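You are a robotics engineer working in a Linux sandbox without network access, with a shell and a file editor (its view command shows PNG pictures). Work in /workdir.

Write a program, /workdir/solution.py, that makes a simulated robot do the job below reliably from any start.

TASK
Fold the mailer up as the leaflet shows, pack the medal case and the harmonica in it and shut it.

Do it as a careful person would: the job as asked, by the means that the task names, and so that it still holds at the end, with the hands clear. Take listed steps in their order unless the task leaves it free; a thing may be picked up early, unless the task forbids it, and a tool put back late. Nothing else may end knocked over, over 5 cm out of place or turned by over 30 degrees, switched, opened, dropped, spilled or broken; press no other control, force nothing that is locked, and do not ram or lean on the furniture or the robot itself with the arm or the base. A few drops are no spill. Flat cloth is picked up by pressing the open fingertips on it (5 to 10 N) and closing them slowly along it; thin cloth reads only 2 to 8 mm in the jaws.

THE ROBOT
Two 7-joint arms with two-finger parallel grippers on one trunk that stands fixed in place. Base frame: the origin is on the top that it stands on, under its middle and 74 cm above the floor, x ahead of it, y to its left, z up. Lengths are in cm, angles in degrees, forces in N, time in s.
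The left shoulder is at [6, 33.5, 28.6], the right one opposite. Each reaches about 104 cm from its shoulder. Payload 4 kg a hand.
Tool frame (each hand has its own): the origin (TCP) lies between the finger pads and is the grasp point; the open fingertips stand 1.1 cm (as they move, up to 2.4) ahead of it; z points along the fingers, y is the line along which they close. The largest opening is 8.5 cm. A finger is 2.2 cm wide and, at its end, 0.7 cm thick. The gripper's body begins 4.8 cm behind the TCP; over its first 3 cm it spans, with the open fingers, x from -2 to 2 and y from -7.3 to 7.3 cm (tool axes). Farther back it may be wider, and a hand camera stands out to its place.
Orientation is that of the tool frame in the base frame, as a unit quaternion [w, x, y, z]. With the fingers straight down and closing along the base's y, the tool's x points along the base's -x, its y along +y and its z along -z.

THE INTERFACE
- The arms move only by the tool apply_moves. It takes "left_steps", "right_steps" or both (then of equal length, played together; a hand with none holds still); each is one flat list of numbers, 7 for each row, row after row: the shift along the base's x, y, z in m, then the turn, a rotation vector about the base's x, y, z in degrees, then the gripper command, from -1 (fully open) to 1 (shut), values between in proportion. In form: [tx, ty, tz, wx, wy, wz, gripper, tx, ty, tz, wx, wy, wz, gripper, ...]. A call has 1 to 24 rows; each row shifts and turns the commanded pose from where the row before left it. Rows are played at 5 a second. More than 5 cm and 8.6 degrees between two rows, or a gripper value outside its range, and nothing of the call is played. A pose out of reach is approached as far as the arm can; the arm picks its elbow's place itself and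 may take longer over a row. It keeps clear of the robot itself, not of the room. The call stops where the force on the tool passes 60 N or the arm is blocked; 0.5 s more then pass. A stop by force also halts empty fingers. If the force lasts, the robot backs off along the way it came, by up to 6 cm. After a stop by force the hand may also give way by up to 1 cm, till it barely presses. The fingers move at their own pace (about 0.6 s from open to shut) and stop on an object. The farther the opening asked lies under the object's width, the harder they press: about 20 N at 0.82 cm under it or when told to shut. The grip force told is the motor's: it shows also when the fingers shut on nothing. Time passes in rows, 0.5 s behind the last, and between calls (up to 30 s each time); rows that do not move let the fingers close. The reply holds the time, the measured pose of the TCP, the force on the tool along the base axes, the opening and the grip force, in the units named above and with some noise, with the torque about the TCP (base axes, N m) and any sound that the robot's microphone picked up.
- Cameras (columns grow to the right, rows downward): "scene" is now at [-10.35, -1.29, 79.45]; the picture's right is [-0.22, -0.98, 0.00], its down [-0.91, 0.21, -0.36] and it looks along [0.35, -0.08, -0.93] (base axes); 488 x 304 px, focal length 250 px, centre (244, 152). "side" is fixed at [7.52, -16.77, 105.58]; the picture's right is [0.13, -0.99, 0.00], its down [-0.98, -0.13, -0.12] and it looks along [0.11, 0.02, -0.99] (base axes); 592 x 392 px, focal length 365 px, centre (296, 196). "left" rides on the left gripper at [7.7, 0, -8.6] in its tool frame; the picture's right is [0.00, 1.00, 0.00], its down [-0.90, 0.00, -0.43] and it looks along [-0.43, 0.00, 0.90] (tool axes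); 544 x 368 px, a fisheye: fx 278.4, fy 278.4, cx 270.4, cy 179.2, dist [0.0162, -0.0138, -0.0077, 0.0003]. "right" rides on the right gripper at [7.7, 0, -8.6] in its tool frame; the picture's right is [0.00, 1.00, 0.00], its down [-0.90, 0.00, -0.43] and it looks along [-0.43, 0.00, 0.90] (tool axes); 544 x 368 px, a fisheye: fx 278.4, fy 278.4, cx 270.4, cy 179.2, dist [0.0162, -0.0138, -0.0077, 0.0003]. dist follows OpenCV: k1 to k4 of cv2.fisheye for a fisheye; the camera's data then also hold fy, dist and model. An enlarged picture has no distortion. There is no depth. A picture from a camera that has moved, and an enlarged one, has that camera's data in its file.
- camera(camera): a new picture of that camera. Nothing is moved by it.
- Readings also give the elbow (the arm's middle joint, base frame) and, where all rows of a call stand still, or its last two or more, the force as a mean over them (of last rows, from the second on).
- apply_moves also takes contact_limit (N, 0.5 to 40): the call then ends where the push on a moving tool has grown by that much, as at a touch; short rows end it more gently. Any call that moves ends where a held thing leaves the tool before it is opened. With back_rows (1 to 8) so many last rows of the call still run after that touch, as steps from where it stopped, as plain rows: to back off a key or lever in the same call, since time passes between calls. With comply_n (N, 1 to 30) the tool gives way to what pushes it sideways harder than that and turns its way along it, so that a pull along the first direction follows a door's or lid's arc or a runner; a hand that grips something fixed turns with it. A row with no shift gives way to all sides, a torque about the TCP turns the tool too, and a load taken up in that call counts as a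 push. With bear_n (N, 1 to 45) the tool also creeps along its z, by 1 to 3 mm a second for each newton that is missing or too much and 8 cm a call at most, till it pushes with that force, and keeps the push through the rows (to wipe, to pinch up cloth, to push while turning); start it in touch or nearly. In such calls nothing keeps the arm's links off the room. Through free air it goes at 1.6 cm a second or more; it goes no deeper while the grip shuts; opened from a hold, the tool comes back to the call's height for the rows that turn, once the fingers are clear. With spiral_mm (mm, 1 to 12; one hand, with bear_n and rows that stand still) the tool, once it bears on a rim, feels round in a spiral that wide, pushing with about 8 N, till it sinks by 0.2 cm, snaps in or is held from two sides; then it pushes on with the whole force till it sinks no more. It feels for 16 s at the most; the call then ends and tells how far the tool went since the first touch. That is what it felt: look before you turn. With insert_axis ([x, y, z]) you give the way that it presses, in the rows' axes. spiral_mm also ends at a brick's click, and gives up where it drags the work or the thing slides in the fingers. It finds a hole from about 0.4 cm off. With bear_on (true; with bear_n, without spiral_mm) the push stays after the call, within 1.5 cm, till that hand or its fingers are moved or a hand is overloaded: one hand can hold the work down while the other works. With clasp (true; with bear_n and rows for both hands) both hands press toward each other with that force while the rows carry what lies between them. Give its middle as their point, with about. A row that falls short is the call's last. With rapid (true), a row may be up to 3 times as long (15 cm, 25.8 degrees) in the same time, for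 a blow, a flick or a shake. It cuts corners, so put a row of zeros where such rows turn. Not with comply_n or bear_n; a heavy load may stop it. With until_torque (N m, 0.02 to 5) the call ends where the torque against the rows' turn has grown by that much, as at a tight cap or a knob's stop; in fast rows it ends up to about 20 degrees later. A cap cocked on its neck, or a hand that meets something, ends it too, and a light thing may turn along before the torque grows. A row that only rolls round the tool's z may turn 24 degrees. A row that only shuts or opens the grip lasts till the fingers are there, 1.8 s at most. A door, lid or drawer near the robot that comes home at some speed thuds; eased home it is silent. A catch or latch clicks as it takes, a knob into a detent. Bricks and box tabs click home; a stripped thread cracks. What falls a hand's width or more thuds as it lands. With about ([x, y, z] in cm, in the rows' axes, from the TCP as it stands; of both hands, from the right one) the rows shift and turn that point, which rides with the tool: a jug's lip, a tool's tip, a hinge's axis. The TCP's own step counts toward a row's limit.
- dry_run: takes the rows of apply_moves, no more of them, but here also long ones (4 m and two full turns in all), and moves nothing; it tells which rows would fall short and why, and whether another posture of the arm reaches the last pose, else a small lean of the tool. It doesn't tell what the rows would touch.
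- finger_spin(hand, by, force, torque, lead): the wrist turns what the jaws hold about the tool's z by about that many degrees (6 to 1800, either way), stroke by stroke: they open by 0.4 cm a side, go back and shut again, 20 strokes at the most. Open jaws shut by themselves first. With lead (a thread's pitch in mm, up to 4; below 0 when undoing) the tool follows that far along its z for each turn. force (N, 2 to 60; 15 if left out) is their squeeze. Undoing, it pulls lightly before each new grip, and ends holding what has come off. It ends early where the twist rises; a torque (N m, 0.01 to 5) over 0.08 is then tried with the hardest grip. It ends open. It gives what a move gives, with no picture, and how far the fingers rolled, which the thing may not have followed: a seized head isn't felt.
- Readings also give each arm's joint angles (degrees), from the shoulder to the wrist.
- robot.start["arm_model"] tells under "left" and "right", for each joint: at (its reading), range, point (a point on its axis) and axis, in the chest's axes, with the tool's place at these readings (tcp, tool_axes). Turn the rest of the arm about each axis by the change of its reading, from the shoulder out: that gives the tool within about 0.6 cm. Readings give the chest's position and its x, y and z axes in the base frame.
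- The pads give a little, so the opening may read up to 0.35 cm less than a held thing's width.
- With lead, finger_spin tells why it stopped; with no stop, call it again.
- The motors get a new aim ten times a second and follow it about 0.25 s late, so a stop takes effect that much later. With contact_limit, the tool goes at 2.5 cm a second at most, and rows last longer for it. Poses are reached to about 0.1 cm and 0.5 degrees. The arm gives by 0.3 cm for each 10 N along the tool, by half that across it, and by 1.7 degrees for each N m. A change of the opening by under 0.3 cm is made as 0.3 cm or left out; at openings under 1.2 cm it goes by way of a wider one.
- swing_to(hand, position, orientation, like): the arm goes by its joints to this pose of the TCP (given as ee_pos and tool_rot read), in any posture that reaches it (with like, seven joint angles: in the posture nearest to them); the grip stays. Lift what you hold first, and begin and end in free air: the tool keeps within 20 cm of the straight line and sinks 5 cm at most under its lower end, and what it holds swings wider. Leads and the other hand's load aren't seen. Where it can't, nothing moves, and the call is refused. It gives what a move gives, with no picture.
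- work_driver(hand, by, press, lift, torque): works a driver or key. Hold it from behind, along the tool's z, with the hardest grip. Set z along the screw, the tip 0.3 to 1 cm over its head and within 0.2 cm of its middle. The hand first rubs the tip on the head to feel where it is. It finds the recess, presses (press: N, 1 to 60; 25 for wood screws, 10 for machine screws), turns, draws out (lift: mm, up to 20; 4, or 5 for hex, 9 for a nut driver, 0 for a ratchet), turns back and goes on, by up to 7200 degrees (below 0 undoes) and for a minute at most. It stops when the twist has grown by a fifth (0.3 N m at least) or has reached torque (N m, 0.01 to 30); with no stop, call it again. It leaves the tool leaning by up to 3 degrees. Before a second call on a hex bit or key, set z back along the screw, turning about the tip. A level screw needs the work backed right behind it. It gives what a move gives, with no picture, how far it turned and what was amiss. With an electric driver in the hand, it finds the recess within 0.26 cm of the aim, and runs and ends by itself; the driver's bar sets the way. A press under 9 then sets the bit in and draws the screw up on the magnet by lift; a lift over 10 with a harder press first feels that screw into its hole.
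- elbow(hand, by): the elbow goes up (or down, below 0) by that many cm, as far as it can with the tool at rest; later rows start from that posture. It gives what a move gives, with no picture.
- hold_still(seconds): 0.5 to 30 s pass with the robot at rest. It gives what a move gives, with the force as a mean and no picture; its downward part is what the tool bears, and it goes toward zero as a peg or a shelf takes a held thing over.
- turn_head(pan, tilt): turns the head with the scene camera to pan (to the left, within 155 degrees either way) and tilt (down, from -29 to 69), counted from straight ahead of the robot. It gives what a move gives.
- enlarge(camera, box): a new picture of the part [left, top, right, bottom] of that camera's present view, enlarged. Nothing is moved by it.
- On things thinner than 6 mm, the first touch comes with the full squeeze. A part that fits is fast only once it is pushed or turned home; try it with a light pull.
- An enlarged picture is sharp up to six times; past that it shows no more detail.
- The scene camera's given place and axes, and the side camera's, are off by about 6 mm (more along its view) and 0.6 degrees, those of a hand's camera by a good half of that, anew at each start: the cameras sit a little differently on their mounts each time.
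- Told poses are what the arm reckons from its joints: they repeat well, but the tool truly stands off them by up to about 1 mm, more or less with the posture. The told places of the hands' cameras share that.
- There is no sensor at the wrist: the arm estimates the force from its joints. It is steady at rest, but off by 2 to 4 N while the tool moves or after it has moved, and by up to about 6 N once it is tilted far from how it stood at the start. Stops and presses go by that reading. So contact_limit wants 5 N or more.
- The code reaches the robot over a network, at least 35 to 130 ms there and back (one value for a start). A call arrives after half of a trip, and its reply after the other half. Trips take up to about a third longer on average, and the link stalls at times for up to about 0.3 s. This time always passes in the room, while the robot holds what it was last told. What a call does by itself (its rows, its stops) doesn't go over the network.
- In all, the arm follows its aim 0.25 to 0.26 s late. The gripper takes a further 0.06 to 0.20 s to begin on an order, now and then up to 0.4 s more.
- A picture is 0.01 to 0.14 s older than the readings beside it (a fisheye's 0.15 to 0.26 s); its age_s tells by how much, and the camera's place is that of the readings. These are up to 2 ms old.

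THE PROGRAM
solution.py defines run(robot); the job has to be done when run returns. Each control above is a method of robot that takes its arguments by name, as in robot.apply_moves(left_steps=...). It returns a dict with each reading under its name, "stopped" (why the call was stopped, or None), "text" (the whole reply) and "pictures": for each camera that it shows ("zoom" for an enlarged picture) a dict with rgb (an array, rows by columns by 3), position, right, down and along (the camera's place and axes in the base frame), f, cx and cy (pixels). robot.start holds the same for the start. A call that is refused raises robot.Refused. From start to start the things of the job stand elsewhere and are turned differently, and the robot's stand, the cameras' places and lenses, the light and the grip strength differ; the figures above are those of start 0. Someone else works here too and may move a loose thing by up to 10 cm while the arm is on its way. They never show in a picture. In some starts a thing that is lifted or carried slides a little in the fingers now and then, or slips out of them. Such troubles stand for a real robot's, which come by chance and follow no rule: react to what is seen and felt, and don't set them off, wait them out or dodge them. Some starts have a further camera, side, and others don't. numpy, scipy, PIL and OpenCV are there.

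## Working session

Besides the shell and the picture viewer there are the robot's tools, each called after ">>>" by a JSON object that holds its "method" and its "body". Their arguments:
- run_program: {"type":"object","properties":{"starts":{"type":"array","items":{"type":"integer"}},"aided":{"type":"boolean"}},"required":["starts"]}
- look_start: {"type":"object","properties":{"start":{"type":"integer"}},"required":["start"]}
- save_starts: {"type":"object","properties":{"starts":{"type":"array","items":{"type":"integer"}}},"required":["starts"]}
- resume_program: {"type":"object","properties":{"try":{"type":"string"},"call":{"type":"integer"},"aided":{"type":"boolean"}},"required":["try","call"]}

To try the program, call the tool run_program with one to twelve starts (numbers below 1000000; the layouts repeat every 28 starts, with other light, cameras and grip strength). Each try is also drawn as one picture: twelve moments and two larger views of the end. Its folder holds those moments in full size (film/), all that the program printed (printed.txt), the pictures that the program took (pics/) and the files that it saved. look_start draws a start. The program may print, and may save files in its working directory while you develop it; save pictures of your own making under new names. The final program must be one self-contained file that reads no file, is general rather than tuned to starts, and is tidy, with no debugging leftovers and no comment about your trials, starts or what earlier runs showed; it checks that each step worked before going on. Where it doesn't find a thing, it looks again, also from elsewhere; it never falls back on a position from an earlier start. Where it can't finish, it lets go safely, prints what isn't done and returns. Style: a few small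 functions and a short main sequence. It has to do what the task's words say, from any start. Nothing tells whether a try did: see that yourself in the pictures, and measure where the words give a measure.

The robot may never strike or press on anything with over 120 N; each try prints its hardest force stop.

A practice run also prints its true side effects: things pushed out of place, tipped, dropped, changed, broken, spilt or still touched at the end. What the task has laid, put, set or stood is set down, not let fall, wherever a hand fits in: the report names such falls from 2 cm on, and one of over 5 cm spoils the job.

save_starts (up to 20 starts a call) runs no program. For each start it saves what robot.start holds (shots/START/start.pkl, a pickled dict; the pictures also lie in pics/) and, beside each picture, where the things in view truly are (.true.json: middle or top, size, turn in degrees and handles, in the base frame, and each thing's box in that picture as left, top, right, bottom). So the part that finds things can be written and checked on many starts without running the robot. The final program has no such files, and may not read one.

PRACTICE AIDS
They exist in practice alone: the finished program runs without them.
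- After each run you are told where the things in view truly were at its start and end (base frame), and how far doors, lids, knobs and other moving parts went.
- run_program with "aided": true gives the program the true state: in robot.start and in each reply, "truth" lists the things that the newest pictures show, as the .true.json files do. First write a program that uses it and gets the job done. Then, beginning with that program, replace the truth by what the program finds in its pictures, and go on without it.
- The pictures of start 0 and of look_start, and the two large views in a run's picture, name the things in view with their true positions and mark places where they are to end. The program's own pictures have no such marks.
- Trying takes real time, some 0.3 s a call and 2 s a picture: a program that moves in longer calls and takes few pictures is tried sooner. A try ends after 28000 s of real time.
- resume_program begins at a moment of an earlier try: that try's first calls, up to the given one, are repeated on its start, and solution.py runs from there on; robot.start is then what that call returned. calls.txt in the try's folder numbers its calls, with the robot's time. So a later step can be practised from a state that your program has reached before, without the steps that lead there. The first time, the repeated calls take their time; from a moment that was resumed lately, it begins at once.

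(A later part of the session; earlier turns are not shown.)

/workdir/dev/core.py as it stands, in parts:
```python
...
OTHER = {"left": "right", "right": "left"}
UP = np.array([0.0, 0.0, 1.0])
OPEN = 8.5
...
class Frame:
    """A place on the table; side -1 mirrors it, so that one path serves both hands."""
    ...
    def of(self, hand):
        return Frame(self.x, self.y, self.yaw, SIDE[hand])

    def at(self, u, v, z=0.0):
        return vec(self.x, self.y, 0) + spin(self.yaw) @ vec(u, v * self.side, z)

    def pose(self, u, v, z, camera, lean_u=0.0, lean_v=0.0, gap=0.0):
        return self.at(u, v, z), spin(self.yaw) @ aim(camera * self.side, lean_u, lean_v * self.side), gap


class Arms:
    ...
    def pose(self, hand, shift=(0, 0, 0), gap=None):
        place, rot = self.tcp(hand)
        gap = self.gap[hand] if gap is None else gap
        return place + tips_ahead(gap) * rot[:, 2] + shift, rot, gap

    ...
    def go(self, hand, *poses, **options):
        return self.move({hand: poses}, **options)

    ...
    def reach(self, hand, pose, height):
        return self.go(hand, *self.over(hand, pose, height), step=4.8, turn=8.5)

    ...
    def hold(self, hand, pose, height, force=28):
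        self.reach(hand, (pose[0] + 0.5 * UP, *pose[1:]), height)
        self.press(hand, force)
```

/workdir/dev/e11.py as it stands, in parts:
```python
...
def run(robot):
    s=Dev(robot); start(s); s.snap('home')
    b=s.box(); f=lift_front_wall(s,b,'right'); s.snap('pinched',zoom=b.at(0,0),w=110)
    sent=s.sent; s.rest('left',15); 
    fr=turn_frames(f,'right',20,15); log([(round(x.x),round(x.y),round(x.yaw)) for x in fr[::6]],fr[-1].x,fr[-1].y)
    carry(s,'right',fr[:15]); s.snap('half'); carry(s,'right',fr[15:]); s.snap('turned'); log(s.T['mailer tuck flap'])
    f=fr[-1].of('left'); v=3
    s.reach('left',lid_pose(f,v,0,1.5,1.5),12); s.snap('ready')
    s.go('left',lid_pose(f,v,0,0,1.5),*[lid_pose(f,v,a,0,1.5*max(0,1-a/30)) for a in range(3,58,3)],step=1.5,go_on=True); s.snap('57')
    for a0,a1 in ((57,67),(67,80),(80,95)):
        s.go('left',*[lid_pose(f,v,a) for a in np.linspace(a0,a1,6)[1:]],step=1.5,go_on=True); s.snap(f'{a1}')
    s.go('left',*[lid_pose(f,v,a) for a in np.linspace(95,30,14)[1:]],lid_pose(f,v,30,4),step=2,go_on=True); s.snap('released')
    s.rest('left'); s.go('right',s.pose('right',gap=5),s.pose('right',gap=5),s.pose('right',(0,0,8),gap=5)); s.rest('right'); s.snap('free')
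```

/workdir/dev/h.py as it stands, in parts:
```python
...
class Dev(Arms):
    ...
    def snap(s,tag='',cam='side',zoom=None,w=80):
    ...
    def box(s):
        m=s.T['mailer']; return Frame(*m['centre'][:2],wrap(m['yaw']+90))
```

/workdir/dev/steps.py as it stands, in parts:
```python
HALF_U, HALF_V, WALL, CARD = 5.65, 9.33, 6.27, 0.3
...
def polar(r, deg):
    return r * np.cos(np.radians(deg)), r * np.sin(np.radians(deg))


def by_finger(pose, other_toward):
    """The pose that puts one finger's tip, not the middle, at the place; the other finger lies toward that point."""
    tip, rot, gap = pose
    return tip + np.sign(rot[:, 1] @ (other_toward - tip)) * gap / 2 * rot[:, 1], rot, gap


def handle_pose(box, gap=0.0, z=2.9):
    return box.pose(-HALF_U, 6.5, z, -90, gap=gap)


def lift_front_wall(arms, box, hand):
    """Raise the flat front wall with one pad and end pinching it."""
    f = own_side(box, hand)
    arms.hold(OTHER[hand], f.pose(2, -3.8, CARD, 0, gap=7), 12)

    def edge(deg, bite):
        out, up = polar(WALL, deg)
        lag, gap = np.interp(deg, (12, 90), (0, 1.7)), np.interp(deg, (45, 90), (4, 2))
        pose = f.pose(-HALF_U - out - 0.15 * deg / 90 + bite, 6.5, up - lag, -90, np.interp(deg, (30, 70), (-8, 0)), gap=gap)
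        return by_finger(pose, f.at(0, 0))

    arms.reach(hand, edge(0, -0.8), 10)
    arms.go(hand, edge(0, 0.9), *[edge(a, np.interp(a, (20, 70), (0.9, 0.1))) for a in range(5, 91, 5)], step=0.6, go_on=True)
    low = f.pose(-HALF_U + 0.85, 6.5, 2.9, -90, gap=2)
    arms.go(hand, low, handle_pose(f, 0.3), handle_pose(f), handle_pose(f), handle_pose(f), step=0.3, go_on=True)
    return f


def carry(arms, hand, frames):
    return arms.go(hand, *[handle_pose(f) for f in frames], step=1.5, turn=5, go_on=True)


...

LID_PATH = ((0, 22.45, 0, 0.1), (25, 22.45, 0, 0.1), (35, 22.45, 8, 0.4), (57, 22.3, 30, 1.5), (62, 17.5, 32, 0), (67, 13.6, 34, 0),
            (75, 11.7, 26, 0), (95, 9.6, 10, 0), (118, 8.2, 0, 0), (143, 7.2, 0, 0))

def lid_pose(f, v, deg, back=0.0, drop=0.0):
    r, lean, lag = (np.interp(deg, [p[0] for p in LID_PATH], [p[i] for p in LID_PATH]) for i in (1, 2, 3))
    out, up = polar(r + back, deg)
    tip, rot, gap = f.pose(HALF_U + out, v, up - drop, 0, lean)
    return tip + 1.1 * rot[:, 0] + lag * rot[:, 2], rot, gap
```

```bash
cd /workdir; dev/lg | tail -n +7; dev/mont -w 400 -c 4
```

```text
#7 t=25 r[26.8, -11.0, 0.4] F[0, 0, 3] g4.0 j4,6,7=[130, 20, 5]
#8 t=30 r[21.4, -8.4, 4.6] F[1, 1, 1] g2.0 j4,6,7=[133, 24, -14]
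#9 t=34 r[22.3, -8.8, 2.9] F[-1, 0, 0] g0.0 j4,6,7=[133, 21, -15]
#10 SNAP pinched ([20.0, -0.4, 0.2], 152.0, 0) 
#11 t=34 l[20.0, 3.8, 0.6] F[0, 0, 1] g6.9 j4,6,7=[129, 22, 100] stopped in row 1 (left hand): the held thing left the tool; the commanded pose is now the measured one
#12 t=39 l[25.9, 42.0, 30.0] F[1, 0, 2] g6.9 j4,6,7=[115, 77, 86]
[(20, 0, 153), (21, 3, 124), (22, 5, 96), (22, 5, 67), (21, 4, 39)] 19.8 1.5
#13 t=43 r[15.2, 0.5, 2.9] F[1, 1, 1] g0.0 j4,6,7=[125, 25, -73]
#14 SNAP half ([20.0, -0.4, 0.2], 152.0, 0) 
#15 t=46 r[12.7, 6.3, 2.9] F[0, 2, 1] g0.0 j4,6,7=[116, 34, -130]
#16 SNAP turned ([20.0, -0.4, 0.2], 152.0, 0) 
{'name': 'mailer tuck flap', 'centre': [-2.6, 11.9, 0.2], 'handles': [[-4.4, 12.8, 0.2]], 'moves': 'turns', 'axis': [0.48, 0.88, 0.0], 'pivot': [-0.1, 10.5, 0.2], 'now': -0.0, 'shut_open': [90.0, 0.0]}
#17 t=50 l[48.7, 12.2, -1.7] F[0, 0, 4] g0.0 j4,6,7=[100, 34, -48]
#18 SNAP ready ([20.0, -0.4, 0.2], 152.0, 0) 
#19 t=55 l[36.4, 8.9, 16.8] F[3, 2, 0] g0.0 j4,6,7=[88, 80, -40]
#20 SNAP 57 ([20.0, -0.4, 0.2], 152.0, 0) 
#21 t=58 l[30.5, 7.4, 11.9] F[3, 0, 2] g0.0 j4,6,7=[98, 69, -39]
#22 SNAP 67 ([20.0, -0.4, 0.2], 152.0, 0) 
#23 t=59 l[27.4, 6.6, 10.6] F[3, 1, 2] g0.0 j4,6,7=[110, 54, -46]
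#24 SNAP 80 ([20.0, -0.4, 0.2], 152.0, 0) 
#25 t=61 l[24.7, 5.8, 9.4] F[3, 2, 0] g0.0 j4,6,7=[120, 42, -60]
#26 SNAP 95 ([20.0, -0.4, 0.2], 152.0, 0) 
#27 t=65 l[47.7, 12.0, 12.8] F[0, 0, 1] g0.0 j4,6,7=[92, 59, -43]
#28 SNAP released ([20.0, -0.4, 0.2], 152.0, 0) 
#29 t=66 l[47.7, 12.0, 14.4] F[0, 0, 1] g0.0 j4,6,7=[91, 61, -43]
#30 t=70 l[26.0, 42.0, 30.0] F[2, -1, 1] g0.0 j4,6,7=[115, 79, 73]
#31 t=72 r[12.7, 6.2, 11.2] F[-1, 1, 0] g5.0 j4,6,7=[112, 47, -136]
#32 t=73 r[12.7, 6.3, 12.7] F[0, 1, 0] g5.0 j4,6,7=[110, 49, -137]
#33 t=78 r[25.9, -42.1, 30.0] F[0, 2, 1] g5.0 j4,6,7=[115, 118, -11]
#34 SNAP free ([20.0, -0.4, 0.2], 152.0, 0) 
/workdir/runs/021_start19 11
```

View /workdir/v/a.png

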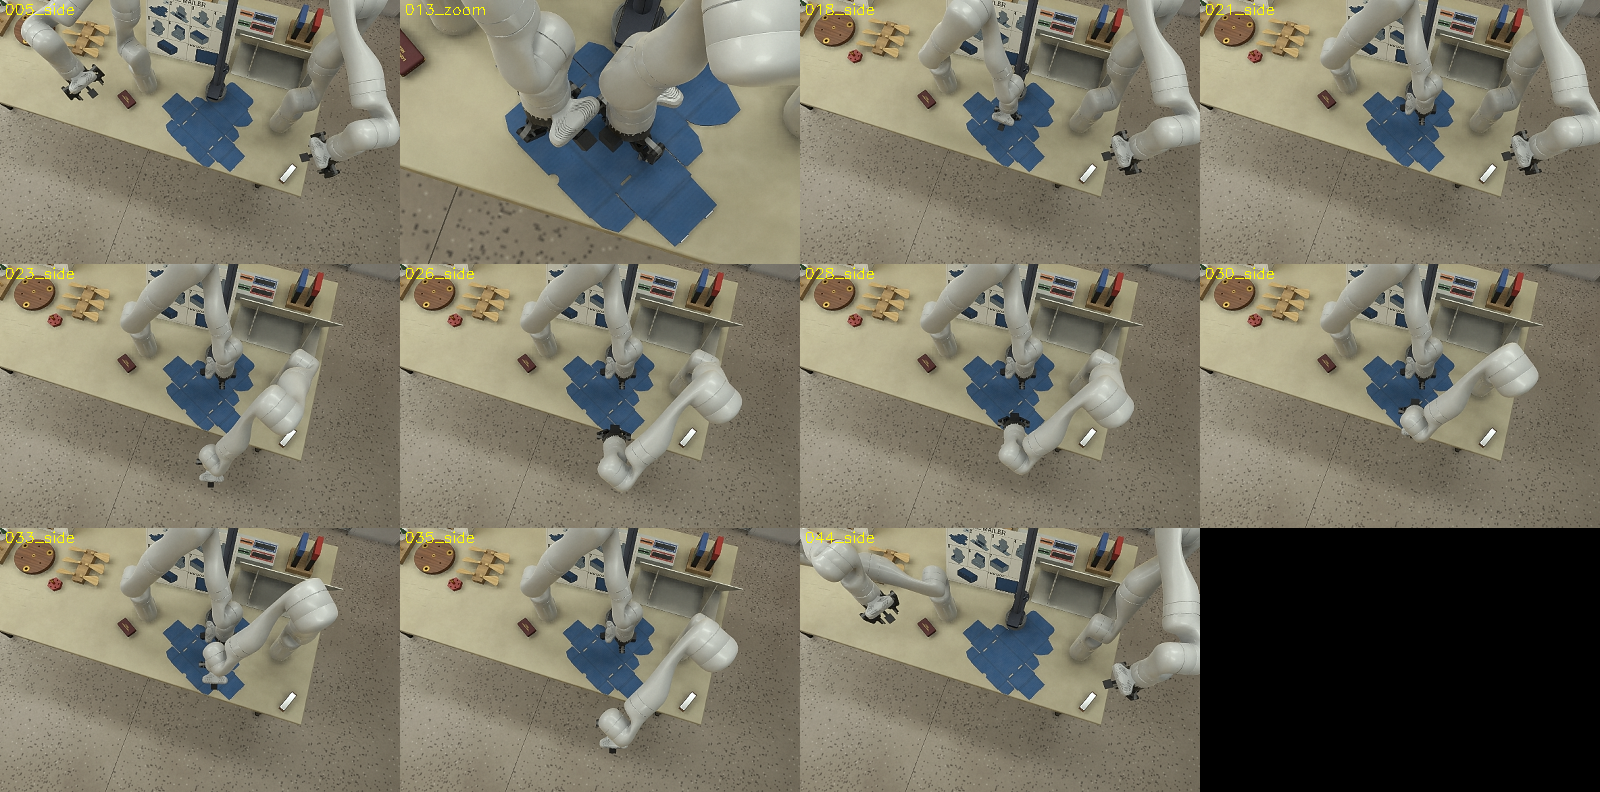

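```bash
cd /workdir; python3 - <<'E'
s=open('dev/steps.py').read()
old=s[s.index("    arms.go(hand, edge(0, 0.9)"):s.index("    low = f.pose")]
new='''    arms.go(hand, *[edge(a, np.interp(a, (20, 70), (0.9, 0.1))) for a in (0, 0, 0, 0, 1, 2, 4, 6, 9, 12, *range(15, 91, 5))], step=0.6, go_on=True)
'''
s=s.replace(old,new)
open('dev/steps.py','w').write(s)
s=open('dev/e11.py').read()
s=s.replace("    sent=s.sent;","    if s.now['right_finger_gap']<0.1: return\n    sent=s.sent;")
open('dev/e11.py','w').write(s)
E
dev/mk steps e11
```

```text
(no output)
```

>>> {"method": "run_program", "body": {"starts": [19], "aided": true}}

```text
start 19: the program ran to its end; ended at 37 s after 11 calls; force stops 0; side effects: kb box is still touched; picture: runs/022_start19/film.png
truly, at the start (base frame, cm): mailer middle [20.2, -0.4, 0.2], turned 63.0 degrees; medal case middle [16.4, -39.7, 1.0], turned -122.0 degrees; mailer inside top [19.9, -0.2, 0.3], turned 63.0 degrees; harmonica middle [28.0, 41.8, 1.0], turned 156.0 degrees; mailer right front ear middle [33.2, 5.8, 0.2], turned to -0.0 degrees (shut 90.0, open 0.0); mailer right inner wall middle [29.1, 16.8, 0.2], turned to 0.0 degrees (shut 90.0, open 0.0); mailer right wall top middle [27.5, 13.8, 0.2], turned to 0.0 degrees (shut 90.0, open 0.0); mailer right outer wall middle [25.9, 10.7, 0.2], turned to -0.0 degrees (shut 90.0, open 0.0); mailer front wall middle [28.0, -4.4, 0.2], turned to 0.0 degrees (shut 90.0, open 0.0); mailer right back ear middle [17.8, 13.8, 0.2], turned to 0.0 degrees (shut 90.0, open 0.0); fan vane middle [-1.5, -78.7, 3.0], turned -90.0 degrees; fan vane middle [-1.5, -66.3, 3.0], turned 90.0 degrees; mailer back wall middle [12.4, 3.6, 0.2], turned to -0.0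 degrees (shut 90.0, open 0.0); mailer right lid wing middle [9.5, 16.9, 0.2], turned to 0.0 degrees (shut 90.0, open 0.0)
truly, at the end (base frame, cm): mailer middle [20.0, -0.4, 0.2], turned 62.0 degrees; medal case middle [16.4, -39.7, 1.0], turned -122.0 degrees; mailer inside top [19.6, -0.2, 0.3], turned 62.0 degrees; harmonica middle [28.0, 41.8, 1.0], turned 156.0 degrees; mailer left front ear middle [22.1, -14.6, 0.2], turned to 0.0 degrees (shut 90.0, open 0.0); mailer back wall middle [12.2, 3.8, 0.2], turned to 0.0 degrees (shut 90.0, open 0.0); mailer front wall middle [27.7, -4.6, 0.2], turned to 0.9 degrees (shut 90.0, open 0.0); mailer right outer wall middle [25.9, 10.6, 0.2], turned to 0.0 degrees (shut 90.0, open 0.0); mailer left outer wall middle [14.0, -11.4, 0.2], turned to 0.1 degrees (shut 90.0, open 0.0); mailer right back ear middle [17.8, 13.9, 0.2], turned to 0.0 degrees (shut 90.0, open 0.0); mailer right wall top middle [27.6, 13.7, 0.2], turned to -0.0 degrees (shut 90.0, open 0.0); mailer left wall top middle [12.4, -14.4, 0.2], turned to -0.0 degrees (shut 90.0, open 0.0); mailer right front ear middle [33.1, 5.6, 0.2], turned to 0.0 degrees (shut 90.0, open 0.0); mailer left inner wall middle [10.7, -17.4, 0.2], turned to -0.0 degrees (shut 90.0, open 0.0); mailer right inner wall middle [29.2, 16.7, 0.2], turned to -0.0 degrees (shut 90.0, open 0.0); mailer lid middle [4.6, 7.9, 0.2], turned to -0.0 degrees (shut 90.0, open 0.0)
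truly, parts that move: mailer right front ear turns from 90 (shut) to 0 (open) degrees: -0 at the start, -0 to -0 on the way, 0 at the end; mailer right inner wall turns from 90 (shut) to 0 (open) degrees: 0 at the start, 0 to 0 on the way, -0 at the end; mailer right wall top turns from 90 (shut) to 0 (open) degrees: 0 at the start, 0 to 0 on the way, -0 at the end; mailer right outer wall turns from 90 (shut) to 0 (open) degrees: -0 at the start, -0 to -0 on the way, 0 at the end; mailer front wall turns from 90 (shut) to 0 (open) degrees: 0 at the start, 0 to 0.9 on the way, 0.9 at the end; mailer right back ear turns from 90 (shut) to 0 (open) degrees: 0 at the start, 0 to 0 on the way, 0 at the end; mailer back wall turns from 90 (shut) to 0 (open) degrees: -0 at the start, -0 to -0 on the way, 0 at the end; mailer right lid wing turns from 90 (shut) to 0 (open) degrees: 0 at the start, 0 to 0 on the way, 0 at the end
```

```bash
cd /workdir; dev/lg | tail -n +7; dev/mont -w 400 -c 4
```

```text
#7 t=25 r[26.8, -11.1, 0.4] F[-1, 0, 6] g4.0 j4,6,7=[130, 20, 3]
#8 t=31 r[23.0, -9.1, 4.6] F[-1, 0, 1] g2.8 j4,6,7=[133, 24, -13]
#9 t=33 r[21.6, -8.4, 4.6] F[1, -1, 1] g2.0 j4,6,7=[133, 24, -16]
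#10 t=37 r[22.3, -8.8, 2.9] F[0, 3, 2] g0.0 j4,6,7=[134, 20, -16]
#11 SNAP pinched ([20.0, -0.4, 0.2], 152.0, 0) 
/workdir/runs/022_start19 2
```

```bash
cd /workdir; python3 - <<'E'
s=open('dev/steps.py').read()
s=s.replace("arms.hold(OTHER[hand], f.pose(2, -3.8, CARD, 0, gap=7), 12)","arms.hold(OTHER[hand], f.pose(2, -4.1, CARD, 0, gap=OPEN), 12, 38)")
s=s.replace("6.5","5.5").replace("(-8, 0)","(-6, 0)").replace("(0.9, 0.1)","(1.1, 0.1)")
old=s[s.index("    arms.go(hand, *[edge(a, np.interp"):s.index("    low = f.pose")]
new='''    for part in ((0, 0, 0, 0), (1, 2, 4, 6), (9, 12, 15), (20, 25, 30), range(35, 91, 5)):
        arms.go(hand, *[edge(a, np.interp(a, (20, 70), (1.1, 0.1))) for a in part], step=0.6, go_on=True)
        arms.snap(str(part[-1]), cam=hand)
'''
s=s.replace(old,new)
open('dev/steps.py','w').write(s)
E
dev/mk steps e11
```

```text
(no output)
```

>>> {"method": "run_program", "body": {"starts": [19], "aided": true}}

```text
start 19: the program ran to its end; ended at 79 s after 43 calls; force stops 1, the hardest at 62 N; side effects: none; picture: runs/023_start19/film.png
truly, at the start (base frame, cm): mailer middle [20.2, -0.4, 0.2], turned 63.0 degrees; medal case middle [16.4, -39.7, 1.0], turned -122.0 degrees; mailer inside top [19.9, -0.2, 0.3], turned 63.0 degrees; harmonica middle [28.0, 41.8, 1.0], turned 156.0 degrees; mailer right front ear middle [33.2, 5.8, 0.2], turned to -0.0 degrees (shut 90.0, open 0.0); mailer right inner wall middle [29.1, 16.8, 0.2], turned to 0.0 degrees (shut 90.0, open 0.0); mailer right wall top middle [27.5, 13.8, 0.2], turned to 0.0 degrees (shut 90.0, open 0.0); mailer right outer wall middle [25.9, 10.7, 0.2], turned to -0.0 degrees (shut 90.0, open 0.0); mailer front wall middle [28.0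, -4.4, 0.2], turned to 0.0 degrees (shut 90.0, open 0.0); mailer right back ear middle [17.8, 13.8, 0.2], turned to 0.0 degrees (shut 90.0, open 0.0); fan vane middle [-1.5, -78.7, 3.0], turned -90.0 degrees; fan vane middle [-1.5, -66.3, 3.0], turned 90.0 degrees; mailer back wall middle [12.4, 3.6, 0.2], turned to -0.0 degrees (shut 90.0, open 0.0); mailer right lid wing middle [9.5, 16.9, 0.2], turned to 0.0 degrees (shut 90.0, open 0.0)
truly, at the end (base frame, cm): mailer middle [20.0, -0.4, 0.2], turned 62.0 degrees; medal case middle [16.4, -39.7, 1.0], turned -122.0 degrees; mailer inside top [19.7, -0.2, 0.3], turned 62.0 degrees; harmonica middle [28.0, 41.8, 1.0], turned 156.0 degrees; mailer right inner wall middle [29.3, 16.7, 0.2], turned to -0.0 degrees (shut 90.0, open 0.0); mailer left front ear middle [21.6, -14.3, 2.0], turned to 0.0 degrees (shut 90.0, open 0.0); mailer right wall top middle [27.6, 13.7, 0.2], turned to -0.0 degrees (shut 90.0, open 0.0); mailer left inner wall middle [10.8, -17.4, 0.2], turned to -0.0 degrees (shut 90.0, open 0.0); mailer right back ear middle [17.9, 13.9, 0.2], turned to 0.0 degrees (shut 90.0, open 0.0); mailer right lid wing middle [9.6, 17.2, 0.2], turned to 0.0 degrees (shut 90.0, open 0.0); mailer left wall top middle [12.4, -14.4, 0.2], turned to -0.0 degrees (shut 90.0, open 0.0); mailer right outer wall middle [26.0, 10.6, 0.2], turned to 0.0 degrees (shut 90.0, open 0.0)
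truly, parts that move: mailer right front ear turns from 90 (shut) to 0 (open) degrees: -0 at the start, -0 to -0 on the way, 0 at the end; mailer right inner wall turns from 90 (shut) to 0 (open) degrees: 0 at the start, 0 to 0 on the way, -0 at the end; mailer right wall top turns from 90 (shut) to 0 (open) degrees: 0 at the start, 0 to 0 on the way, -0 at the end; mailer right outer wall turns from 90 (shut) to 0 (open) degrees: -0 at the start, -0 to -0 on the way, 0 at the end; mailer front wall turns from 90 (shut) to 0 (open) degrees: 0 at the start, 0 to 76 on the way, 36.6 at the end; mailer right back ear turns from 90 (shut) to 0 (open) degrees: 0 at the start, 0 to 0 on the way, 0 at the end; mailer back wall turns from 90 (shut) to 0 (open) degrees: -0 at the start, -0 to -0 on the way, 0 at the end; mailer right lid wing turns from 90 (shut) to 0 (open) degrees: 0 at the start, 0 to 0 on the way, 0 at the end
```

```bash
cd /workdir; dev/lg | tail -n +5
```

```text
#5 t=20 l[20.2, 4.2, 0.8] F[3, -1, 1] g8.5 j4,6,7=[130, 21, 101]
#6 t=22 l[20.2, 4.2, 0.2] F[-4, 4, 40] g8.6 j4,6,7=[130, 18, 99]
#7 t=25 r[27.3, -10.2, 0.3] F[0, 0, 5] g4.0 j4,6,7=[129, 20, 0]
#8 t=27 r[26.3, -9.7, 0.3] F[13, -11, 4] g4.2 j4,6,7=[130, 18, -4]
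#9 SNAP 0 ([20.1, -0.4, 0.2], 152.0, 0) 
#10 t=29 r[26.2, -9.7, 0.8] F[11, -10, 0] g4.2 j4,6,7=[130, 20, -3]
#11 SNAP 6 ([20.1, -0.4, 0.2], 152.0, 0) FW=5
#12 t=30 r[26.0, -9.6, 1.7] F[10, -10, -1] g4.2 j4,6,7=[130, 21, -3]
#13 SNAP 15 ([20.1, -0.4, 0.2], 152.0, 0) FW=14
#14 t=31 r[25.6, -9.4, 3.0] F[10, -8, 2] g4.2 j4,6,7=[130, 24, -3]
#15 SNAP 30 ([20.1, -0.4, 0.2], 152.0, 0) FW=26
#16 t=34 r[22.8, -7.9, 6.1] F[10, -12, 42] g2.3 j4,6,7=[131, 28, -17]
#17 SNAP 90 ([20.1, -0.4, 0.2], 152.0, 0) FW=76
#18 t=36 r[23.1, -8.1, 5.9] F[0, 2, 3] g3.1 j4,6,7=[131, 28, -18] stopped in row 4 (right hand): the force on the tool passed its limit at 62 N (the readings are from after the stop); th
#19 SNAP pinched ([20.0, -0.4, 0.2], 152.0, 0) FW=37
#20 t=36 l[20.1, 4.2, 1.6] F[2, -2, 1] g8.5 j4,6,7=[130, 22, 101]
#21 t=41 l[26.0, 42.0, 30.0] F[1, 0, 2] g8.5 j4,6,7=[116, 76, 86]
[(20, 0, 153), (21, 3, 124), (22, 5, 96), (22, 5, 67), (21, 4, 39)] 19.8 1.5
#22 t=45 r[16.2, 0.4, 2.9] F[0, 1, 1] g0.0 j4,6,7=[124, 25, -74]
#23 SNAP half ([20.0, -0.4, 0.2], 152.0, 0) FW=37
#24 t=49 r[12.9, 5.3, 2.9] F[1, 0, 2] g0.0 j4,6,7=[117, 33, -130]
#25 SNAP turned ([20.0, -0.4, 0.2], 152.0, 0) FW=37
{'name': 'mailer tuck flap', 'centre': [-2.6, 11.9, 0.2], 'handles': [[-4.4, 12.8, 0.2]], 'moves': 'turns', 'axis': [0.48, 0.88, 0.0], 'pivot': [-0.1, 10.5, 0.2], 'now': -0.0, 'shut_open': [90.0, 0.0]}
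#26 t=53 l[48.7, 12.2, -1.6] F[0, -1, 0] g0.0 j4,6,7=[101, 34, -49]
#27 SNAP ready ([20.0, -0.4, 0.2], 152.0, 0) FW=37
#28 t=58 l[36.5, 9.0, 16.9] F[3, -1, 3] g0.0 j4,6,7=[88, 79, -40]
#29 SNAP 57 ([20.0, -0.4, 0.2], 152.0, 0) FW=37
#30 t=60 l[30.5, 7.4, 11.9] F[2, 1, 3] g0.0 j4,6,7=[98, 69, -39]
#31 SNAP 67 ([20.0, -0.4, 0.2], 152.0, 0) FW=37
#32 t=62 l[27.3, 6.5, 10.6] F[3, 0, 1] g0.0 j4,6,7=[110, 54, -47]
#33 SNAP 80 ([20.0, -0.4, 0.2], 152.0, 0) FW=37
#34 t=63 l[24.8, 5.8, 9.4] F[2, -2, 0] g0.0 j4,6,7=[119, 42, -61]
#35 SNAP 95 ([20.0, -0.4, 0.2], 152.0, 0) FW=37
#36 t=68 l[47.7, 12.0, 12.9] F[2, 0, 2] g0.0 j4,6,7=[92, 58, -44]
#37 SNAP released ([20.0, -0.4, 0.2], 152.0, 0) FW=37
#38 t=68 l[47.7, 12.0, 14.4] F[0, -1, 2] g0.0 j4,6,7=[91, 60, -43]
#39 t=72 l[26.0, 41.9, 30.0] F[-1, -1, 1] g0.0 j4,6,7=[115, 79, 73]
#40 t=74 r[13.0, 5.3, 11.3] F[2, 0, 0] g5.0 j4,6,7=[113, 46, -136]
#41 t=75 r[12.9, 5.3, 12.7] F[0, 0, 0] g5.0 j4,6,7=[112, 48, -138]
#42 t=79 r[26.1, -42.1, 30.0] F[0, 2, 3] g5.0 j4,6,7=[115, 118, -11]
#43 SNAP free ([20.0, -0.4, 0.2], 152.0, 0) 
```

```bash
cd /workdir; python3 - <<'E'
s=open('dev/steps.py').read()
old=s[s.index("    def edge(deg, bite):"):s.index("def carry")]
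new='''    def edge(deg, bite, lag=0.0, lean=-6, gap=4):
        out, up = polar(WALL - bite, deg)
        return by_finger(f.pose(-HALF_U - out, 5.5, up - lag, -90, lean, gap=gap), f.at(0, 0))

    arms.reach(hand, edge(0, -0.8), 10)
    arms.go(hand, *[edge(a, np.interp(a, (15, 45), (1.1, 0.6))) for a in (0, 0, 0, 0, 1, 2, 4, 6, 9, 12, *range(15, 46, 5))], step=0.6, go_on=True)
    arms.snap('45', cam=hand)
    arms.go(hand, edge(42, -0.8), edge(30, -0.8), edge(17, -0.8, 1.4), step=1, go_on=True)
    arms.snap('17', cam=hand)
    push = [edge(a, np.interp(a, (20, 60), (0.4, 0)), np.interp(a, (50, 88), (1.3, 3.37)), *np.interp(a, (30, 70), (-6, 0))[None], np.interp(a, (50, 88), (4, 2)))
            for a in (17, 20, *range(23, 89, 5))]
    arms.go(hand, *push, handle_pose(f, 0.3), handle_pose(f), handle_pose(f), handle_pose(f), step=0.6, go_on=True)
    return f


'''
s=s.replace(old,new).replace("*np.interp(a, (30, 70), (-6, 0))[None]","np.interp(a, (30, 70), (-6, 0))")
open('dev/steps.py','w').write(s)
s=open('dev/e11.py').read()
s=s.replace("<0.1: return","<0.1 or s.now['right_finger_gap']>0.6: return")
open('dev/e11.py','w').write(s)
E
dev/mk steps e11
```

```text
(no output)
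```

>>> {"method": "run_program", "body": {"starts": [19], "aided": true}}

```text
start 19: the program crashed; ended at 51 s after 19 calls; force stops 0; side effects: kb box front is still touched; picture: runs/024_start19/film.png
truly, at the start (base frame, cm): mailer middle [20.2, -0.4, 0.2], turned 63.0 degrees; medal case middle [16.4, -39.7, 1.0], turned -122.0 degrees; mailer inside top [19.9, -0.2, 0.3], turned 63.0 degrees; harmonica middle [28.0, 41.8, 1.0], turned 156.0 degrees; mailer right front ear middle [33.2, 5.8, 0.2], turned to -0.0 degrees (shut 90.0, open 0.0); mailer right inner wall middle [29.1, 16.8, 0.2], turned to 0.0 degrees (shut 90.0, open 0.0); mailer right wall top middle [27.5, 13.8, 0.2], turned to 0.0 degrees (shut 90.0, open 0.0); mailer right outer wall middle [25.9, 10.7, 0.2], turned to -0.0 degrees (shut 90.0, open 0.0); mailer front wall middle [28.0, -4.4, 0.2], turned to 0.0 degrees (shut 90.0, open 0.0); mailer right back ear middle [17.8, 13.8, 0.2], turned to 0.0 degrees (shut 90.0, open 0.0); fan vane middle [-1.5, -78.7, 3.0], turned -90.0 degrees; fan vane middle [-1.5, -66.3, 3.0], turned 90.0 degrees; mailer back wall middle [12.4, 3.6, 0.2], turned to -0.0 degrees (shut 90.0, open 0.0); mailer right lid wing middle [9.5, 16.9, 0.2], turned to 0.0 degrees (shut 90.0, open 0.0)
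truly, at the end (base frame, cm): mailer middle [19.8, 1.6, 0.2], turned -75.0 degrees; medal case middle [16.4, -39.7, 1.0], turned -122.0 degrees; mailer inside top [20.2, 1.7, 0.3], turned -75.0 degrees; harmonica middle [28.0, 41.8, 1.0], turned 156.0 degrees; mailer front wall middle [14.4, 0.1, 3.3], turned to 89.7 degrees (shut 90.0, open 0.0); mailer left front ear middle [11.4, 11.2, 3.2], turned to 0.0 degrees (shut 90.0, open 0.0); mailer left outer wall middle [16.6, 13.7, 0.2], turned to 0.2 degrees (shut 90.0, open 0.0); mailer left wall top middle [15.7, 17.0, 0.2], turned to -0.0 degrees (shut 90.0, open 0.0); mailer left inner wall middle [14.8, 20.3, 0.2], turned to -0.0 degrees (shut 90.0, open 0.0); mailer back wall middle [28.3, 3.9, 0.2], turned to 0.3 degrees (shut 90.0, open 0.0); mailer left back ear middle [25.2, 15.0, 0.2], turned to 0.2 degrees (shut 90.0, open 0.0); mailer right front ear middle [17.4, -11.0, 3.2], turned to 0.0 degrees (shut 90.0, open 0.0); mailer right outer wall middle [23.1, -10.5, 0.2], turned to 0.1 degrees (shut 90.0, open 0.0); mailer right wall top middle [24.0, -13.8, 0.2], turned to -0.0 degrees (shut 90.0, open 0.0); mailer right back ear middle [31.2, -7.2, 0.2], turned to 0.2 degrees (shut 90.0, open 0.0); mailer left lid wing middle [34.0, 16.3, 0.2], turned to 0.1 degrees (shut 90.0, open 0.0)
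truly, parts that move: mailer right front ear turns from 90 (shut) to 0 (open) degrees: -0 at the start, -0 to -0 on the way, 0 at the end; mailer right inner wall turns from 90 (shut) to 0 (open) degrees: 0 at the start, 0 to 0 on the way, -0 at the end; mailer right wall top turns from 90 (shut) to 0 (open) degrees: 0 at the start, 0 to 0 on the way, -0 at the end; mailer right outer wall turns from 90 (shut) to 0 (open) degrees: -0 at the start, -0 to 0.1 on the way, 0.1 at the end; mailer front wall turns from 90 (shut) to 0 (open) degrees: 0 at the start, 0 to 89.8 on the way, 89.7 at the end; mailer right back ear turns from 90 (shut) to 0 (open) degrees: 0 at the start, 0 to 0.2 on the way, 0.2 at the end; mailer back wall turns from 90 (shut) to 0 (open) degrees: -0 at the start, -0 to 0.4 on the way, 0.3 at the end; mailer right lid wing turns from 90 (shut) to 0 (open) degrees: 0 at the start, 0 to 0 on the way, 0 at the end
Traceback (most recent call last):
  File "solution.py", line 265, in run
    carry(s,'right',fr[:15]); s.snap('half'); carry(s,'right',fr[15:]); s.snap('turned'); log(s.T['mailer tuck flap'])
                                                                                              ~~~^^^^^^^^^^^^^^^^^^^^
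KeyError: 'mailer tuck flap'
```

```bash
cd /workdir; dev/lg | tail -n +7
```

```text
#7 t=25 r[27.2, -10.2, 0.3] F[-1, 0, 4] g4.0 j4,6,7=[129, 19, 0]
#8 t=30 r[24.6, -8.8, 4.2] F[0, 0, 2] g4.0 j4,6,7=[130, 25, -2]
#9 SNAP 45 ([20.0, -0.4, 0.2], 152.0, 0) FW=11
#10 t=32 r[27.0, -10.1, 0.8] F[0, 1, 1] g4.0 j4,6,7=[129, 20, 0]
#11 SNAP 17 ([20.0, -0.4, 0.2], 152.0, 0) FW=11
#12 t=37 r[22.6, -7.8, 2.8] F[-2, 4, 3] g0.3 j4,6,7=[132, 21, -14]
#13 SNAP pinched ([20.1, -0.4, 0.2], 152.0, 0) FW=89
#14 t=38 l[20.2, 4.2, 0.4] F[0, 1, 2] g8.5 j4,6,7=[130, 20, 100] stopped in row 1 (left hand): the held thing left the tool; the commanded pose is now the measured one
#15 t=43 l[26.0, 42.0, 29.9] F[1, 1, -1] g8.5 j4,6,7=[116, 76, 86]
[(20, 0, 153), (21, 3, 124), (22, 5, 96), (22, 5, 67), (21, 4, 39)] 19.8 1.5
#16 t=47 r[16.1, 0.3, 2.9] F[1, 2, 3] g0.3 j4,6,7=[124, 25, -72]
#17 SNAP half ([21.8, 5.6, 0.2], 86.0, 0) FW=90
#18 t=50 r[13.0, 5.3, 2.9] F[1, 2, 2] g0.3 j4,6,7=[117, 33, -129]
#19 SNAP turned ([19.8, 1.6, 0.2], 15.0, 0) FW=90
```

```bash
cd /workdir; sed -i 's/edge(a, np.interp(a, (15, 45), (1.1, 0.6))) for a in (0, 0, 0, 0, 1, 2, 4, 6, 9, 12, \*range(15, 46, 5))/edge(a, 1.1) for a in (0, 0, 0, 0, 1, 2, 4, 6, *range(9, 40, 3))/; s/edge(42, -0.8), edge(30, -0.8)/edge(39, -0.8), edge(28, -0.8)/' dev/steps.py; cat > dev/t.py <<'E'
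def run(robot):
    s=Dev(robot); s.gap['right']=0
    f=Frame(19.8,1.6,15).of('left'); v=3
    s.reach('left',lid_pose(f,v,0,1.5,1.5),12); s.snap('ready')
    s.go('left',lid_pose(f,v,0,0,1.5),*[lid_pose(f,v,a,0,1.5*max(0,1-a/30)) for a in range(3,58,3)],step=1.5,go_on=True); s.snap('57')
    for a0,a1 in ((57,67),(67,80),(80,95)):
        s.go('left',*[lid_pose(f,v,a) for a in np.linspace(a0,a1,6)[1:]],step=1.5,go_on=True); s.snap(f'{a1}')
    s.go('left',*[lid_pose(f,v,a) for a in np.linspace(95,30,14)[1:]],lid_pose(f,v,30,4),step=2,go_on=True); s.snap('released')
E
dev/mk steps t
```

```text
(no output)
```

>>> {"method": "resume_program", "body": {"try": "024_start19", "call": 19, "aided": true}}

```text
start 19: the program ran to its end; ended at 69 s after 12 calls; force stops 0; side effects: kb box front is still touched; picture: runs/025_start19/film.png
truly, at the start (base frame, cm): mailer middle [20.2, -0.4, 0.2], turned 63.0 degrees; medal case middle [16.4, -39.7, 1.0], turned -122.0 degrees; mailer inside top [19.9, -0.2, 0.3], turned 63.0 degrees; harmonica middle [28.0, 41.8, 1.0], turned 156.0 degrees; mailer right front ear middle [33.2, 5.8, 0.2], turned to -0.0 degrees (shut 90.0, open 0.0); mailer right inner wall middle [29.1, 16.8, 0.2], turned to 0.0 degrees (shut 90.0, open 0.0); mailer right wall top middle [27.5, 13.8, 0.2], turned to 0.0 degrees (shut 90.0, open 0.0); mailer right outer wall middle [25.9, 10.7, 0.2], turned to -0.0 degrees (shut 90.0, open 0.0); mailer front wall middle [28.0, -4.4, 0.2], turned to 0.0 degrees (shut 90.0, open 0.0); mailer right back ear middle [17.8, 13.8, 0.2], turned to 0.0 degrees (shut 90.0, open 0.0); fan vane middle [-1.5, -78.7, 3.0], turned -90.0 degrees; fan vane middle [-1.5, -66.3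, 3.0], turned 90.0 degrees; mailer back wall middle [12.4, 3.6, 0.2], turned to -0.0 degrees (shut 90.0, open 0.0); mailer right lid wing middle [9.5, 16.9, 0.2], turned to 0.0 degrees (shut 90.0, open 0.0)
truly, at the end (base frame, cm): mailer middle [19.8, 1.6, 0.2], turned -75.0 degrees; medal case middle [16.4, -39.7, 1.0], turned -122.0 degrees; mailer inside top [20.2, 1.7, 0.3], turned -75.0 degrees; harmonica middle [28.0, 41.8, 1.0], turned 156.0 degrees; mailer front wall middle [14.3, 0.1, 3.3], turned to 89.9 degrees (shut 90.0, open 0.0); mailer left front ear middle [11.3, 11.2, 3.2], turned to -0.0 degrees (shut 90.0, open 0.0); mailer left outer wall middle [16.5, 13.6, 0.2], turned to 0.5 degrees (shut 90.0, open 0.0); mailer tuck flap middle [38.2, 6.5, 14.9], turned to -0.9 degrees (shut 90.0, open 0.0); mailer left wall top middle [15.6, 17.0, 0.2], turned to -0.0 degrees (shut 90.0, open 0.0); mailer back wall middle [27.6, 3.7, 2.1], turned to 38.7 degrees (shut 90.0, open 0.0); mailer left back ear middle [24.5, 14.7, 2.0], turned to 0.2 degrees (shut 90.0, open 0.0); mailer left inner wall middle [14.7, 20.3, 0.3], turned to -0.0 degrees (shut 90.0, open 0.0); mailer right front ear middle [17.3, -11.0, 3.2], turned to 0.0 degrees (shut 90.0, open 0.0); mailer lid middle [33.3, 5.2, 8.4], turned to 13.6 degrees (shut 90.0, open 0.0); mailer left lid wing middle [30.5, 15.4, 8.4], turned to 0.1 degrees (shut 90.0, open 0.0); mailer right outer wall middle [23.0, -10.5, 0.2], turned to 0.2 degrees (shut 90.0, open 0.0)
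truly, parts that move: mailer right front ear turns from 90 (shut) to 0 (open) degrees: -0 at the start, -0 to -0 on the way, 0 at the end; mailer right inner wall turns from 90 (shut) to 0 (open) degrees: 0 at the start, 0 to 0 on the way, -0 at the end; mailer right wall top turns from 90 (shut) to 0 (open) degrees: 0 at the start, 0 to 0 on the way, -0 at the end; mailer right outer wall turns from 90 (shut) to 0 (open) degrees: -0 at the start, -0 to 0.2 on the way, 0.2 at the end; mailer front wall turns from 90 (shut) to 0 (open) degrees: 0 at the start, 0 to 117.7 on the way, 89.9 at the end; mailer right back ear turns from 90 (shut) to 0 (open) degrees: 0 at the start, 0 to 0.2 on the way, 0.2 at the end; mailer back wall turns from 90 (shut) to 0 (open) degrees: -0 at the start, -0 to 90.6 on the way, 38.7 at the end; mailer right lid wing turns from 90 (shut) to 0 (open) degrees: 0 at the start, 0 to 0.1 on the way, 0.1 at the end
```

```bash
cd /workdir; dev/lg; ls runs/025*/pics; dev/mont -w 400 -c 3
```

```text
#1 t=55 l[48.7, 12.4, -1.5] F[0, 0, 1] g0.0 j4,6,7=[101, 34, -47]
#2 SNAP ready ([19.8, 1.6, 0.2], 15.0, 0) FW=90
#3 t=59 l[36.6, 9.2, 17.1] F[7, 2, 3] g0.0 j4,6,7=[88, 80, -38]
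#4 SNAP 57 ([19.4, 1.4, 1.8], 15.0, 17) BW=15 FW=107 D=27 TF=2
#5 t=62 l[30.8, 7.5, 12.1] F[9, 1, 4] g0.0 j4,6,7=[98, 70, -38]
#6 SNAP 67 ([18.9, 1.3, 2.8], 15.0, 27) BW=10 FW=118 D=25
#7 t=64 l[27.6, 6.7, 10.7] F[5, 1, 1] g0.0 j4,6,7=[110, 54, -45]
#8 SNAP 80 ([19.4, 1.4, 0.7], 15.0, 6) BW=67 FW=97 D=7 TF=-7
#9 t=65 l[25.0, 6.0, 10.1] F[6, 4, 15] g0.0 j4,6,7=[119, 43, -59]
#10 SNAP 95 ([19.5, 1.4, 0.2], 15.0, 0) BW=91 FW=91 D=4 TF=-14
#11 t=69 l[47.7, 12.2, 12.9] F[1, -1, 1] g0.0 j4,6,7=[92, 58, -42]
#12 SNAP released ([19.8, 1.6, 0.2], 15.0, 0) BW=39 FW=90 D=14
026_side.json
026_side.png
028_side.json
028_side.png
031_side.json
031_side.png
033_side.json
033_side.png
035_side.json
035_side.png
038_side.json
038_side.png
040_side.json
040_side.png
/workdir/runs/025_start19 7
```

```bash
cd /workdir; python3 - <<'E'
import cv2,numpy as np,glob
fs=sorted(glob.glob('runs/025*/pics/*.png'))[1:]
ims=[cv2.resize(cv2.imread(f)[90:330,180:460],None,fx=1.5,fy=1.5,interpolation=cv2.INTER_CUBIC) for f in fs]
cv2.imwrite('v/a.png',np.vstack([np.hstack(ims[:3]),np.hstack(ims[3:])]))
E
ls runs/025*/film
```

```text
00_0s.png
01_15s.png
02_21s.png
03_21s.png
04_30s.png
05_37s.png
06_43s.png
07_51s.png
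08_59s.png
09_59s.png
10_65s.png
11_69s.png
```

View /workdir/v/a.png

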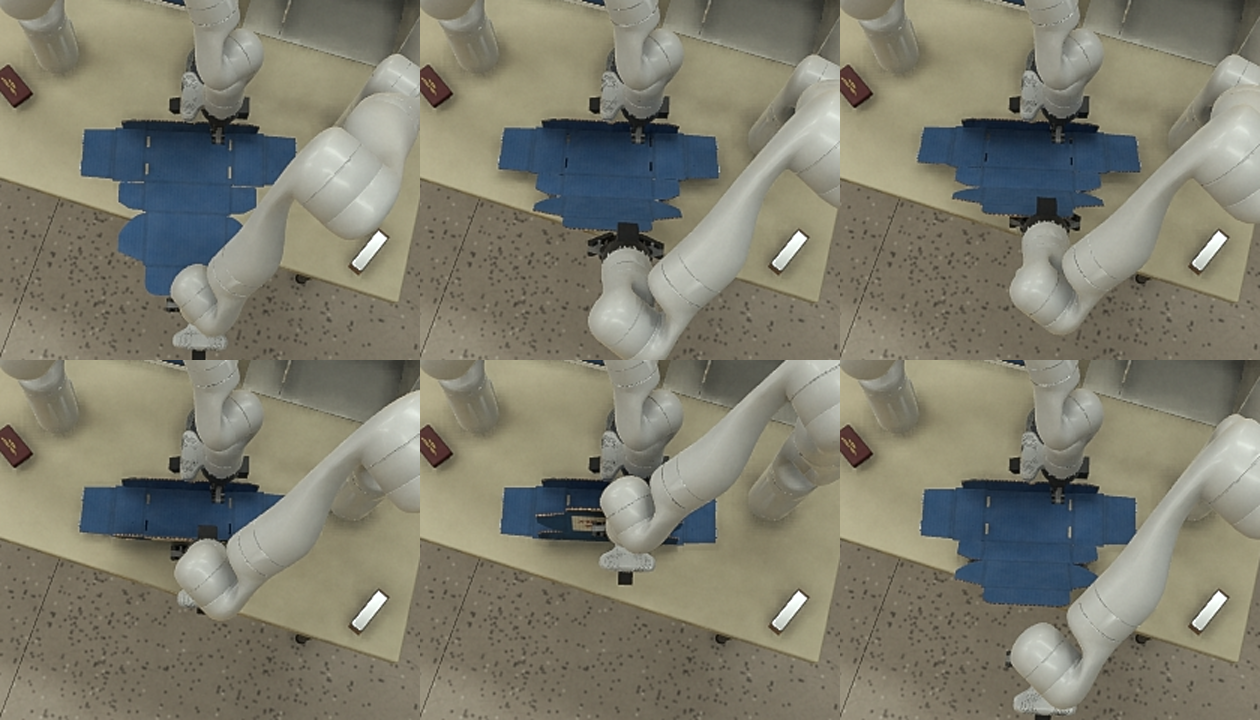

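```bash
cd /workdir; python3 - <<'E'
s=open('dev/steps.py').read()
old=s[s.index("def handle_pose"):s.index("def lift_front_wall")]
new='''def handle_pose(box, gap=0.0, deg=90):
    out, up = polar(2.75, deg)
    return box.pose(-HALF_U - out, 5.5, up + 0.15, -90, deg - 90, gap=gap)


'''
s=s.replace(old,new)
old=s[s.index("LID_PATH ="):s.index("def lid_pose")]
new='''LID_PATH = ((0, 22.45, 0, 0.1), (25, 22.45, 0, 0.1), (35, 22.45, 8, 0.4), (57, 22.3, 35, 1.5), (62, 17.5, 42, 0), (67, 13.6, 45, 0),
            (75, 11.0, 42, 0), (95, 8.6, 24, 0), (118, 7.2, 4, 0), (143, 6.2, 0, 0))


'''
s=s.replace(old,new)
open('dev/steps.py','w').write(s)
E
cat > dev/t.py <<'E'
def run(robot):
    s=Dev(robot); s.gap['right']=0
    f=Frame(19.8,1.6,15,1); h='right'
    g=Frame(22,4,12,1)
    s.go(h,handle_pose(g),step=1.5); f=g; s.snap('moved')
    for a in (120,135,142,148):
        s.go(h,handle_pose(f,0,a-5),handle_pose(f,0,a),step=1,turn=5,go_on=True); s.snap(str(a))
    s.go(h,*[handle_pose(f,0,a) for a in (130,110,90,80)],step=1,turn=6,go_on=True); s.snap('80')
    s.go(h,*[handle_pose(f,4,80)]*3,go_on=True); s.snap('open')
    s.go(h,s.pose(h,6*UP),go_on=True)
    r=f.of(h)
    s.hold(h,r.pose(0,19.5,CARD,90,gap=6),9,30); s.snap('held')
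    f=f.of('left'); v=-1
    s.reach('left',lid_pose(f,v,0,1.5,1.5),12)
    s.go('left',lid_pose(f,v,0,0,1.5),*[lid_pose(f,v,a,0,1.5*max(0,1-a/30)) for a in range(3,31,3)],step=1.5,go_on=True); s.snap('30')
    for a0,a1 in ((30,57),(57,67),(67,80),(80,95),(95,118),(118,135),(135,143)):
        s.go('left',*[lid_pose(f,v,a) for a in np.linspace(a0,a1,8)[1:]],step=1.5,go_on=True); s.snap(f'{a1}')
    s.go('left',*[lid_pose(f,v,a) for a in np.linspace(143,66,14)[1:]],lid_pose(f,v,60,8),step=2,go_on=True); s.snap('released')
E
dev/mk steps t
```

```text
(no output)
```

>>> {"method": "resume_program", "body": {"try": "024_start19", "call": 19, "aided": true}}

```text
start 19: the program ran to its end; ended at 95 s after 37 calls; force stops 0; side effects: kb box right inner is still touched; picture: runs/026_start19/film.png
truly, at the start (base frame, cm): mailer middle [20.2, -0.4, 0.2], turned 63.0 degrees; medal case middle [16.4, -39.7, 1.0], turned -122.0 degrees; mailer inside top [19.9, -0.2, 0.3], turned 63.0 degrees; harmonica middle [28.0, 41.8, 1.0], turned 156.0 degrees; mailer right front ear middle [33.2, 5.8, 0.2], turned to -0.0 degrees (shut 90.0, open 0.0); mailer right inner wall middle [29.1, 16.8, 0.2], turned to 0.0 degrees (shut 90.0, open 0.0); mailer right wall top middle [27.5, 13.8, 0.2], turned to 0.0 degrees (shut 90.0, open 0.0); mailer right outer wall middle [25.9, 10.7, 0.2], turned to -0.0 degrees (shut 90.0, open 0.0); mailer front wall middle [28.0, -4.4, 0.2], turned to 0.0 degrees (shut 90.0, open 0.0); mailer right back ear middle [17.8, 13.8, 0.2], turned to 0.0 degrees (shut 90.0, open 0.0); fan vane middle [-1.5, -78.7, 3.0], turned -90.0 degrees; fan vane middle [-1.5, -66.3, 3.0], turned 90.0 degrees; mailer back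 wall middle [12.4, 3.6, 0.2], turned to -0.0 degrees (shut 90.0, open 0.0); mailer right lid wing middle [9.5, 16.9, 0.2], turned to 0.0 degrees (shut 90.0, open 0.0)
truly, at the end (base frame, cm): mailer middle [21.7, 4.1, 0.2], turned -78.0 degrees; medal case middle [16.4, -39.7, 1.0], turned -122.0 degrees; mailer inside top [22.1, 4.1, 0.3], turned -78.0 degrees; harmonica middle [28.0, 41.8, 1.0], turned 156.0 degrees; mailer right inner wall middle [25.8, -14.9, 0.1], turned to 0.6 degrees (shut 90.0, open 0.0); mailer right wall top middle [25.1, -11.6, 0.1], turned to -0.5 degrees (shut 90.0, open 0.0); mailer right outer wall middle [24.4, -8.2, 0.2], turned to -0.0 degrees (shut 90.0, open 0.0); mailer right front ear middle [17.3, -8.6, 2.9], turned to -4.3 degrees (shut 90.0, open 0.0); mailer right back ear middle [32.4, -5.4, 1.3], turned to 0.2 degrees (shut 90.0, open 0.0); mailer right lid wing middle [34.3, -4.0, 8.0], turned to -1.3 degrees (shut 90.0, open 0.0); mailer tuck flap middle [30.6, 6.0, 16.1], turned to -0.8 degrees (shut 90.0, open 0.0); mailer lid middle [32.0, 6.3, 7.9], turned to 78.2 degrees (shut 90.0, open 0.0); mailer front wall middle [15.0, 2.6, 3.0], turned to 67.1 degrees (shut 90.0, open 0.0); mailer back wall middle [30.1, 5.9, 1.3], turned to 22.0 degrees (shut 90.0, open 0.0); mailer left lid wing middle [29.8, 16.6, 8.0], turned to -1.3 degrees (shut 90.0, open 0.0); mailer left back ear middle [27.6, 17.1, 1.3], turned to 0.2 degrees (shut 90.0, open 0.0)
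truly, parts that move: mailer right front ear turns from 90 (shut) to 0 (open) degrees: -0 at the start, -15.2 to -0 on the way, -4.3 at the end; mailer right inner wall turns from 90 (shut) to 0 (open) degrees: 0 at the start, 0 to 0.7 on the way, 0.6 at the end; mailer right wall top turns from 90 (shut) to 0 (open) degrees: 0 at the start, -0.6 to 0.2 on the way, -0.5 at the end; mailer right outer wall turns from 90 (shut) to 0 (open) degrees: -0 at the start, -0.3 to 0.1 on the way, -0 at the end; mailer front wall turns from 90 (shut) to 0 (open) degrees: 0 at the start, 0 to 145 on the way, 67.1 at the end; mailer right back ear turns from 90 (shut) to 0 (open) degrees: 0 at the start, 0 to 0.2 on the way, 0.2 at the end; mailer back wall turns from 90 (shut) to 0 (open) degrees: -0 at the start, -0 to 47.8 on the way, 22 at the end; mailer right lid wing turns from 90 (shut) to 0 (open) degrees: 0 at the start, -6 to 0.1 on the way, -1.3 at the end
```

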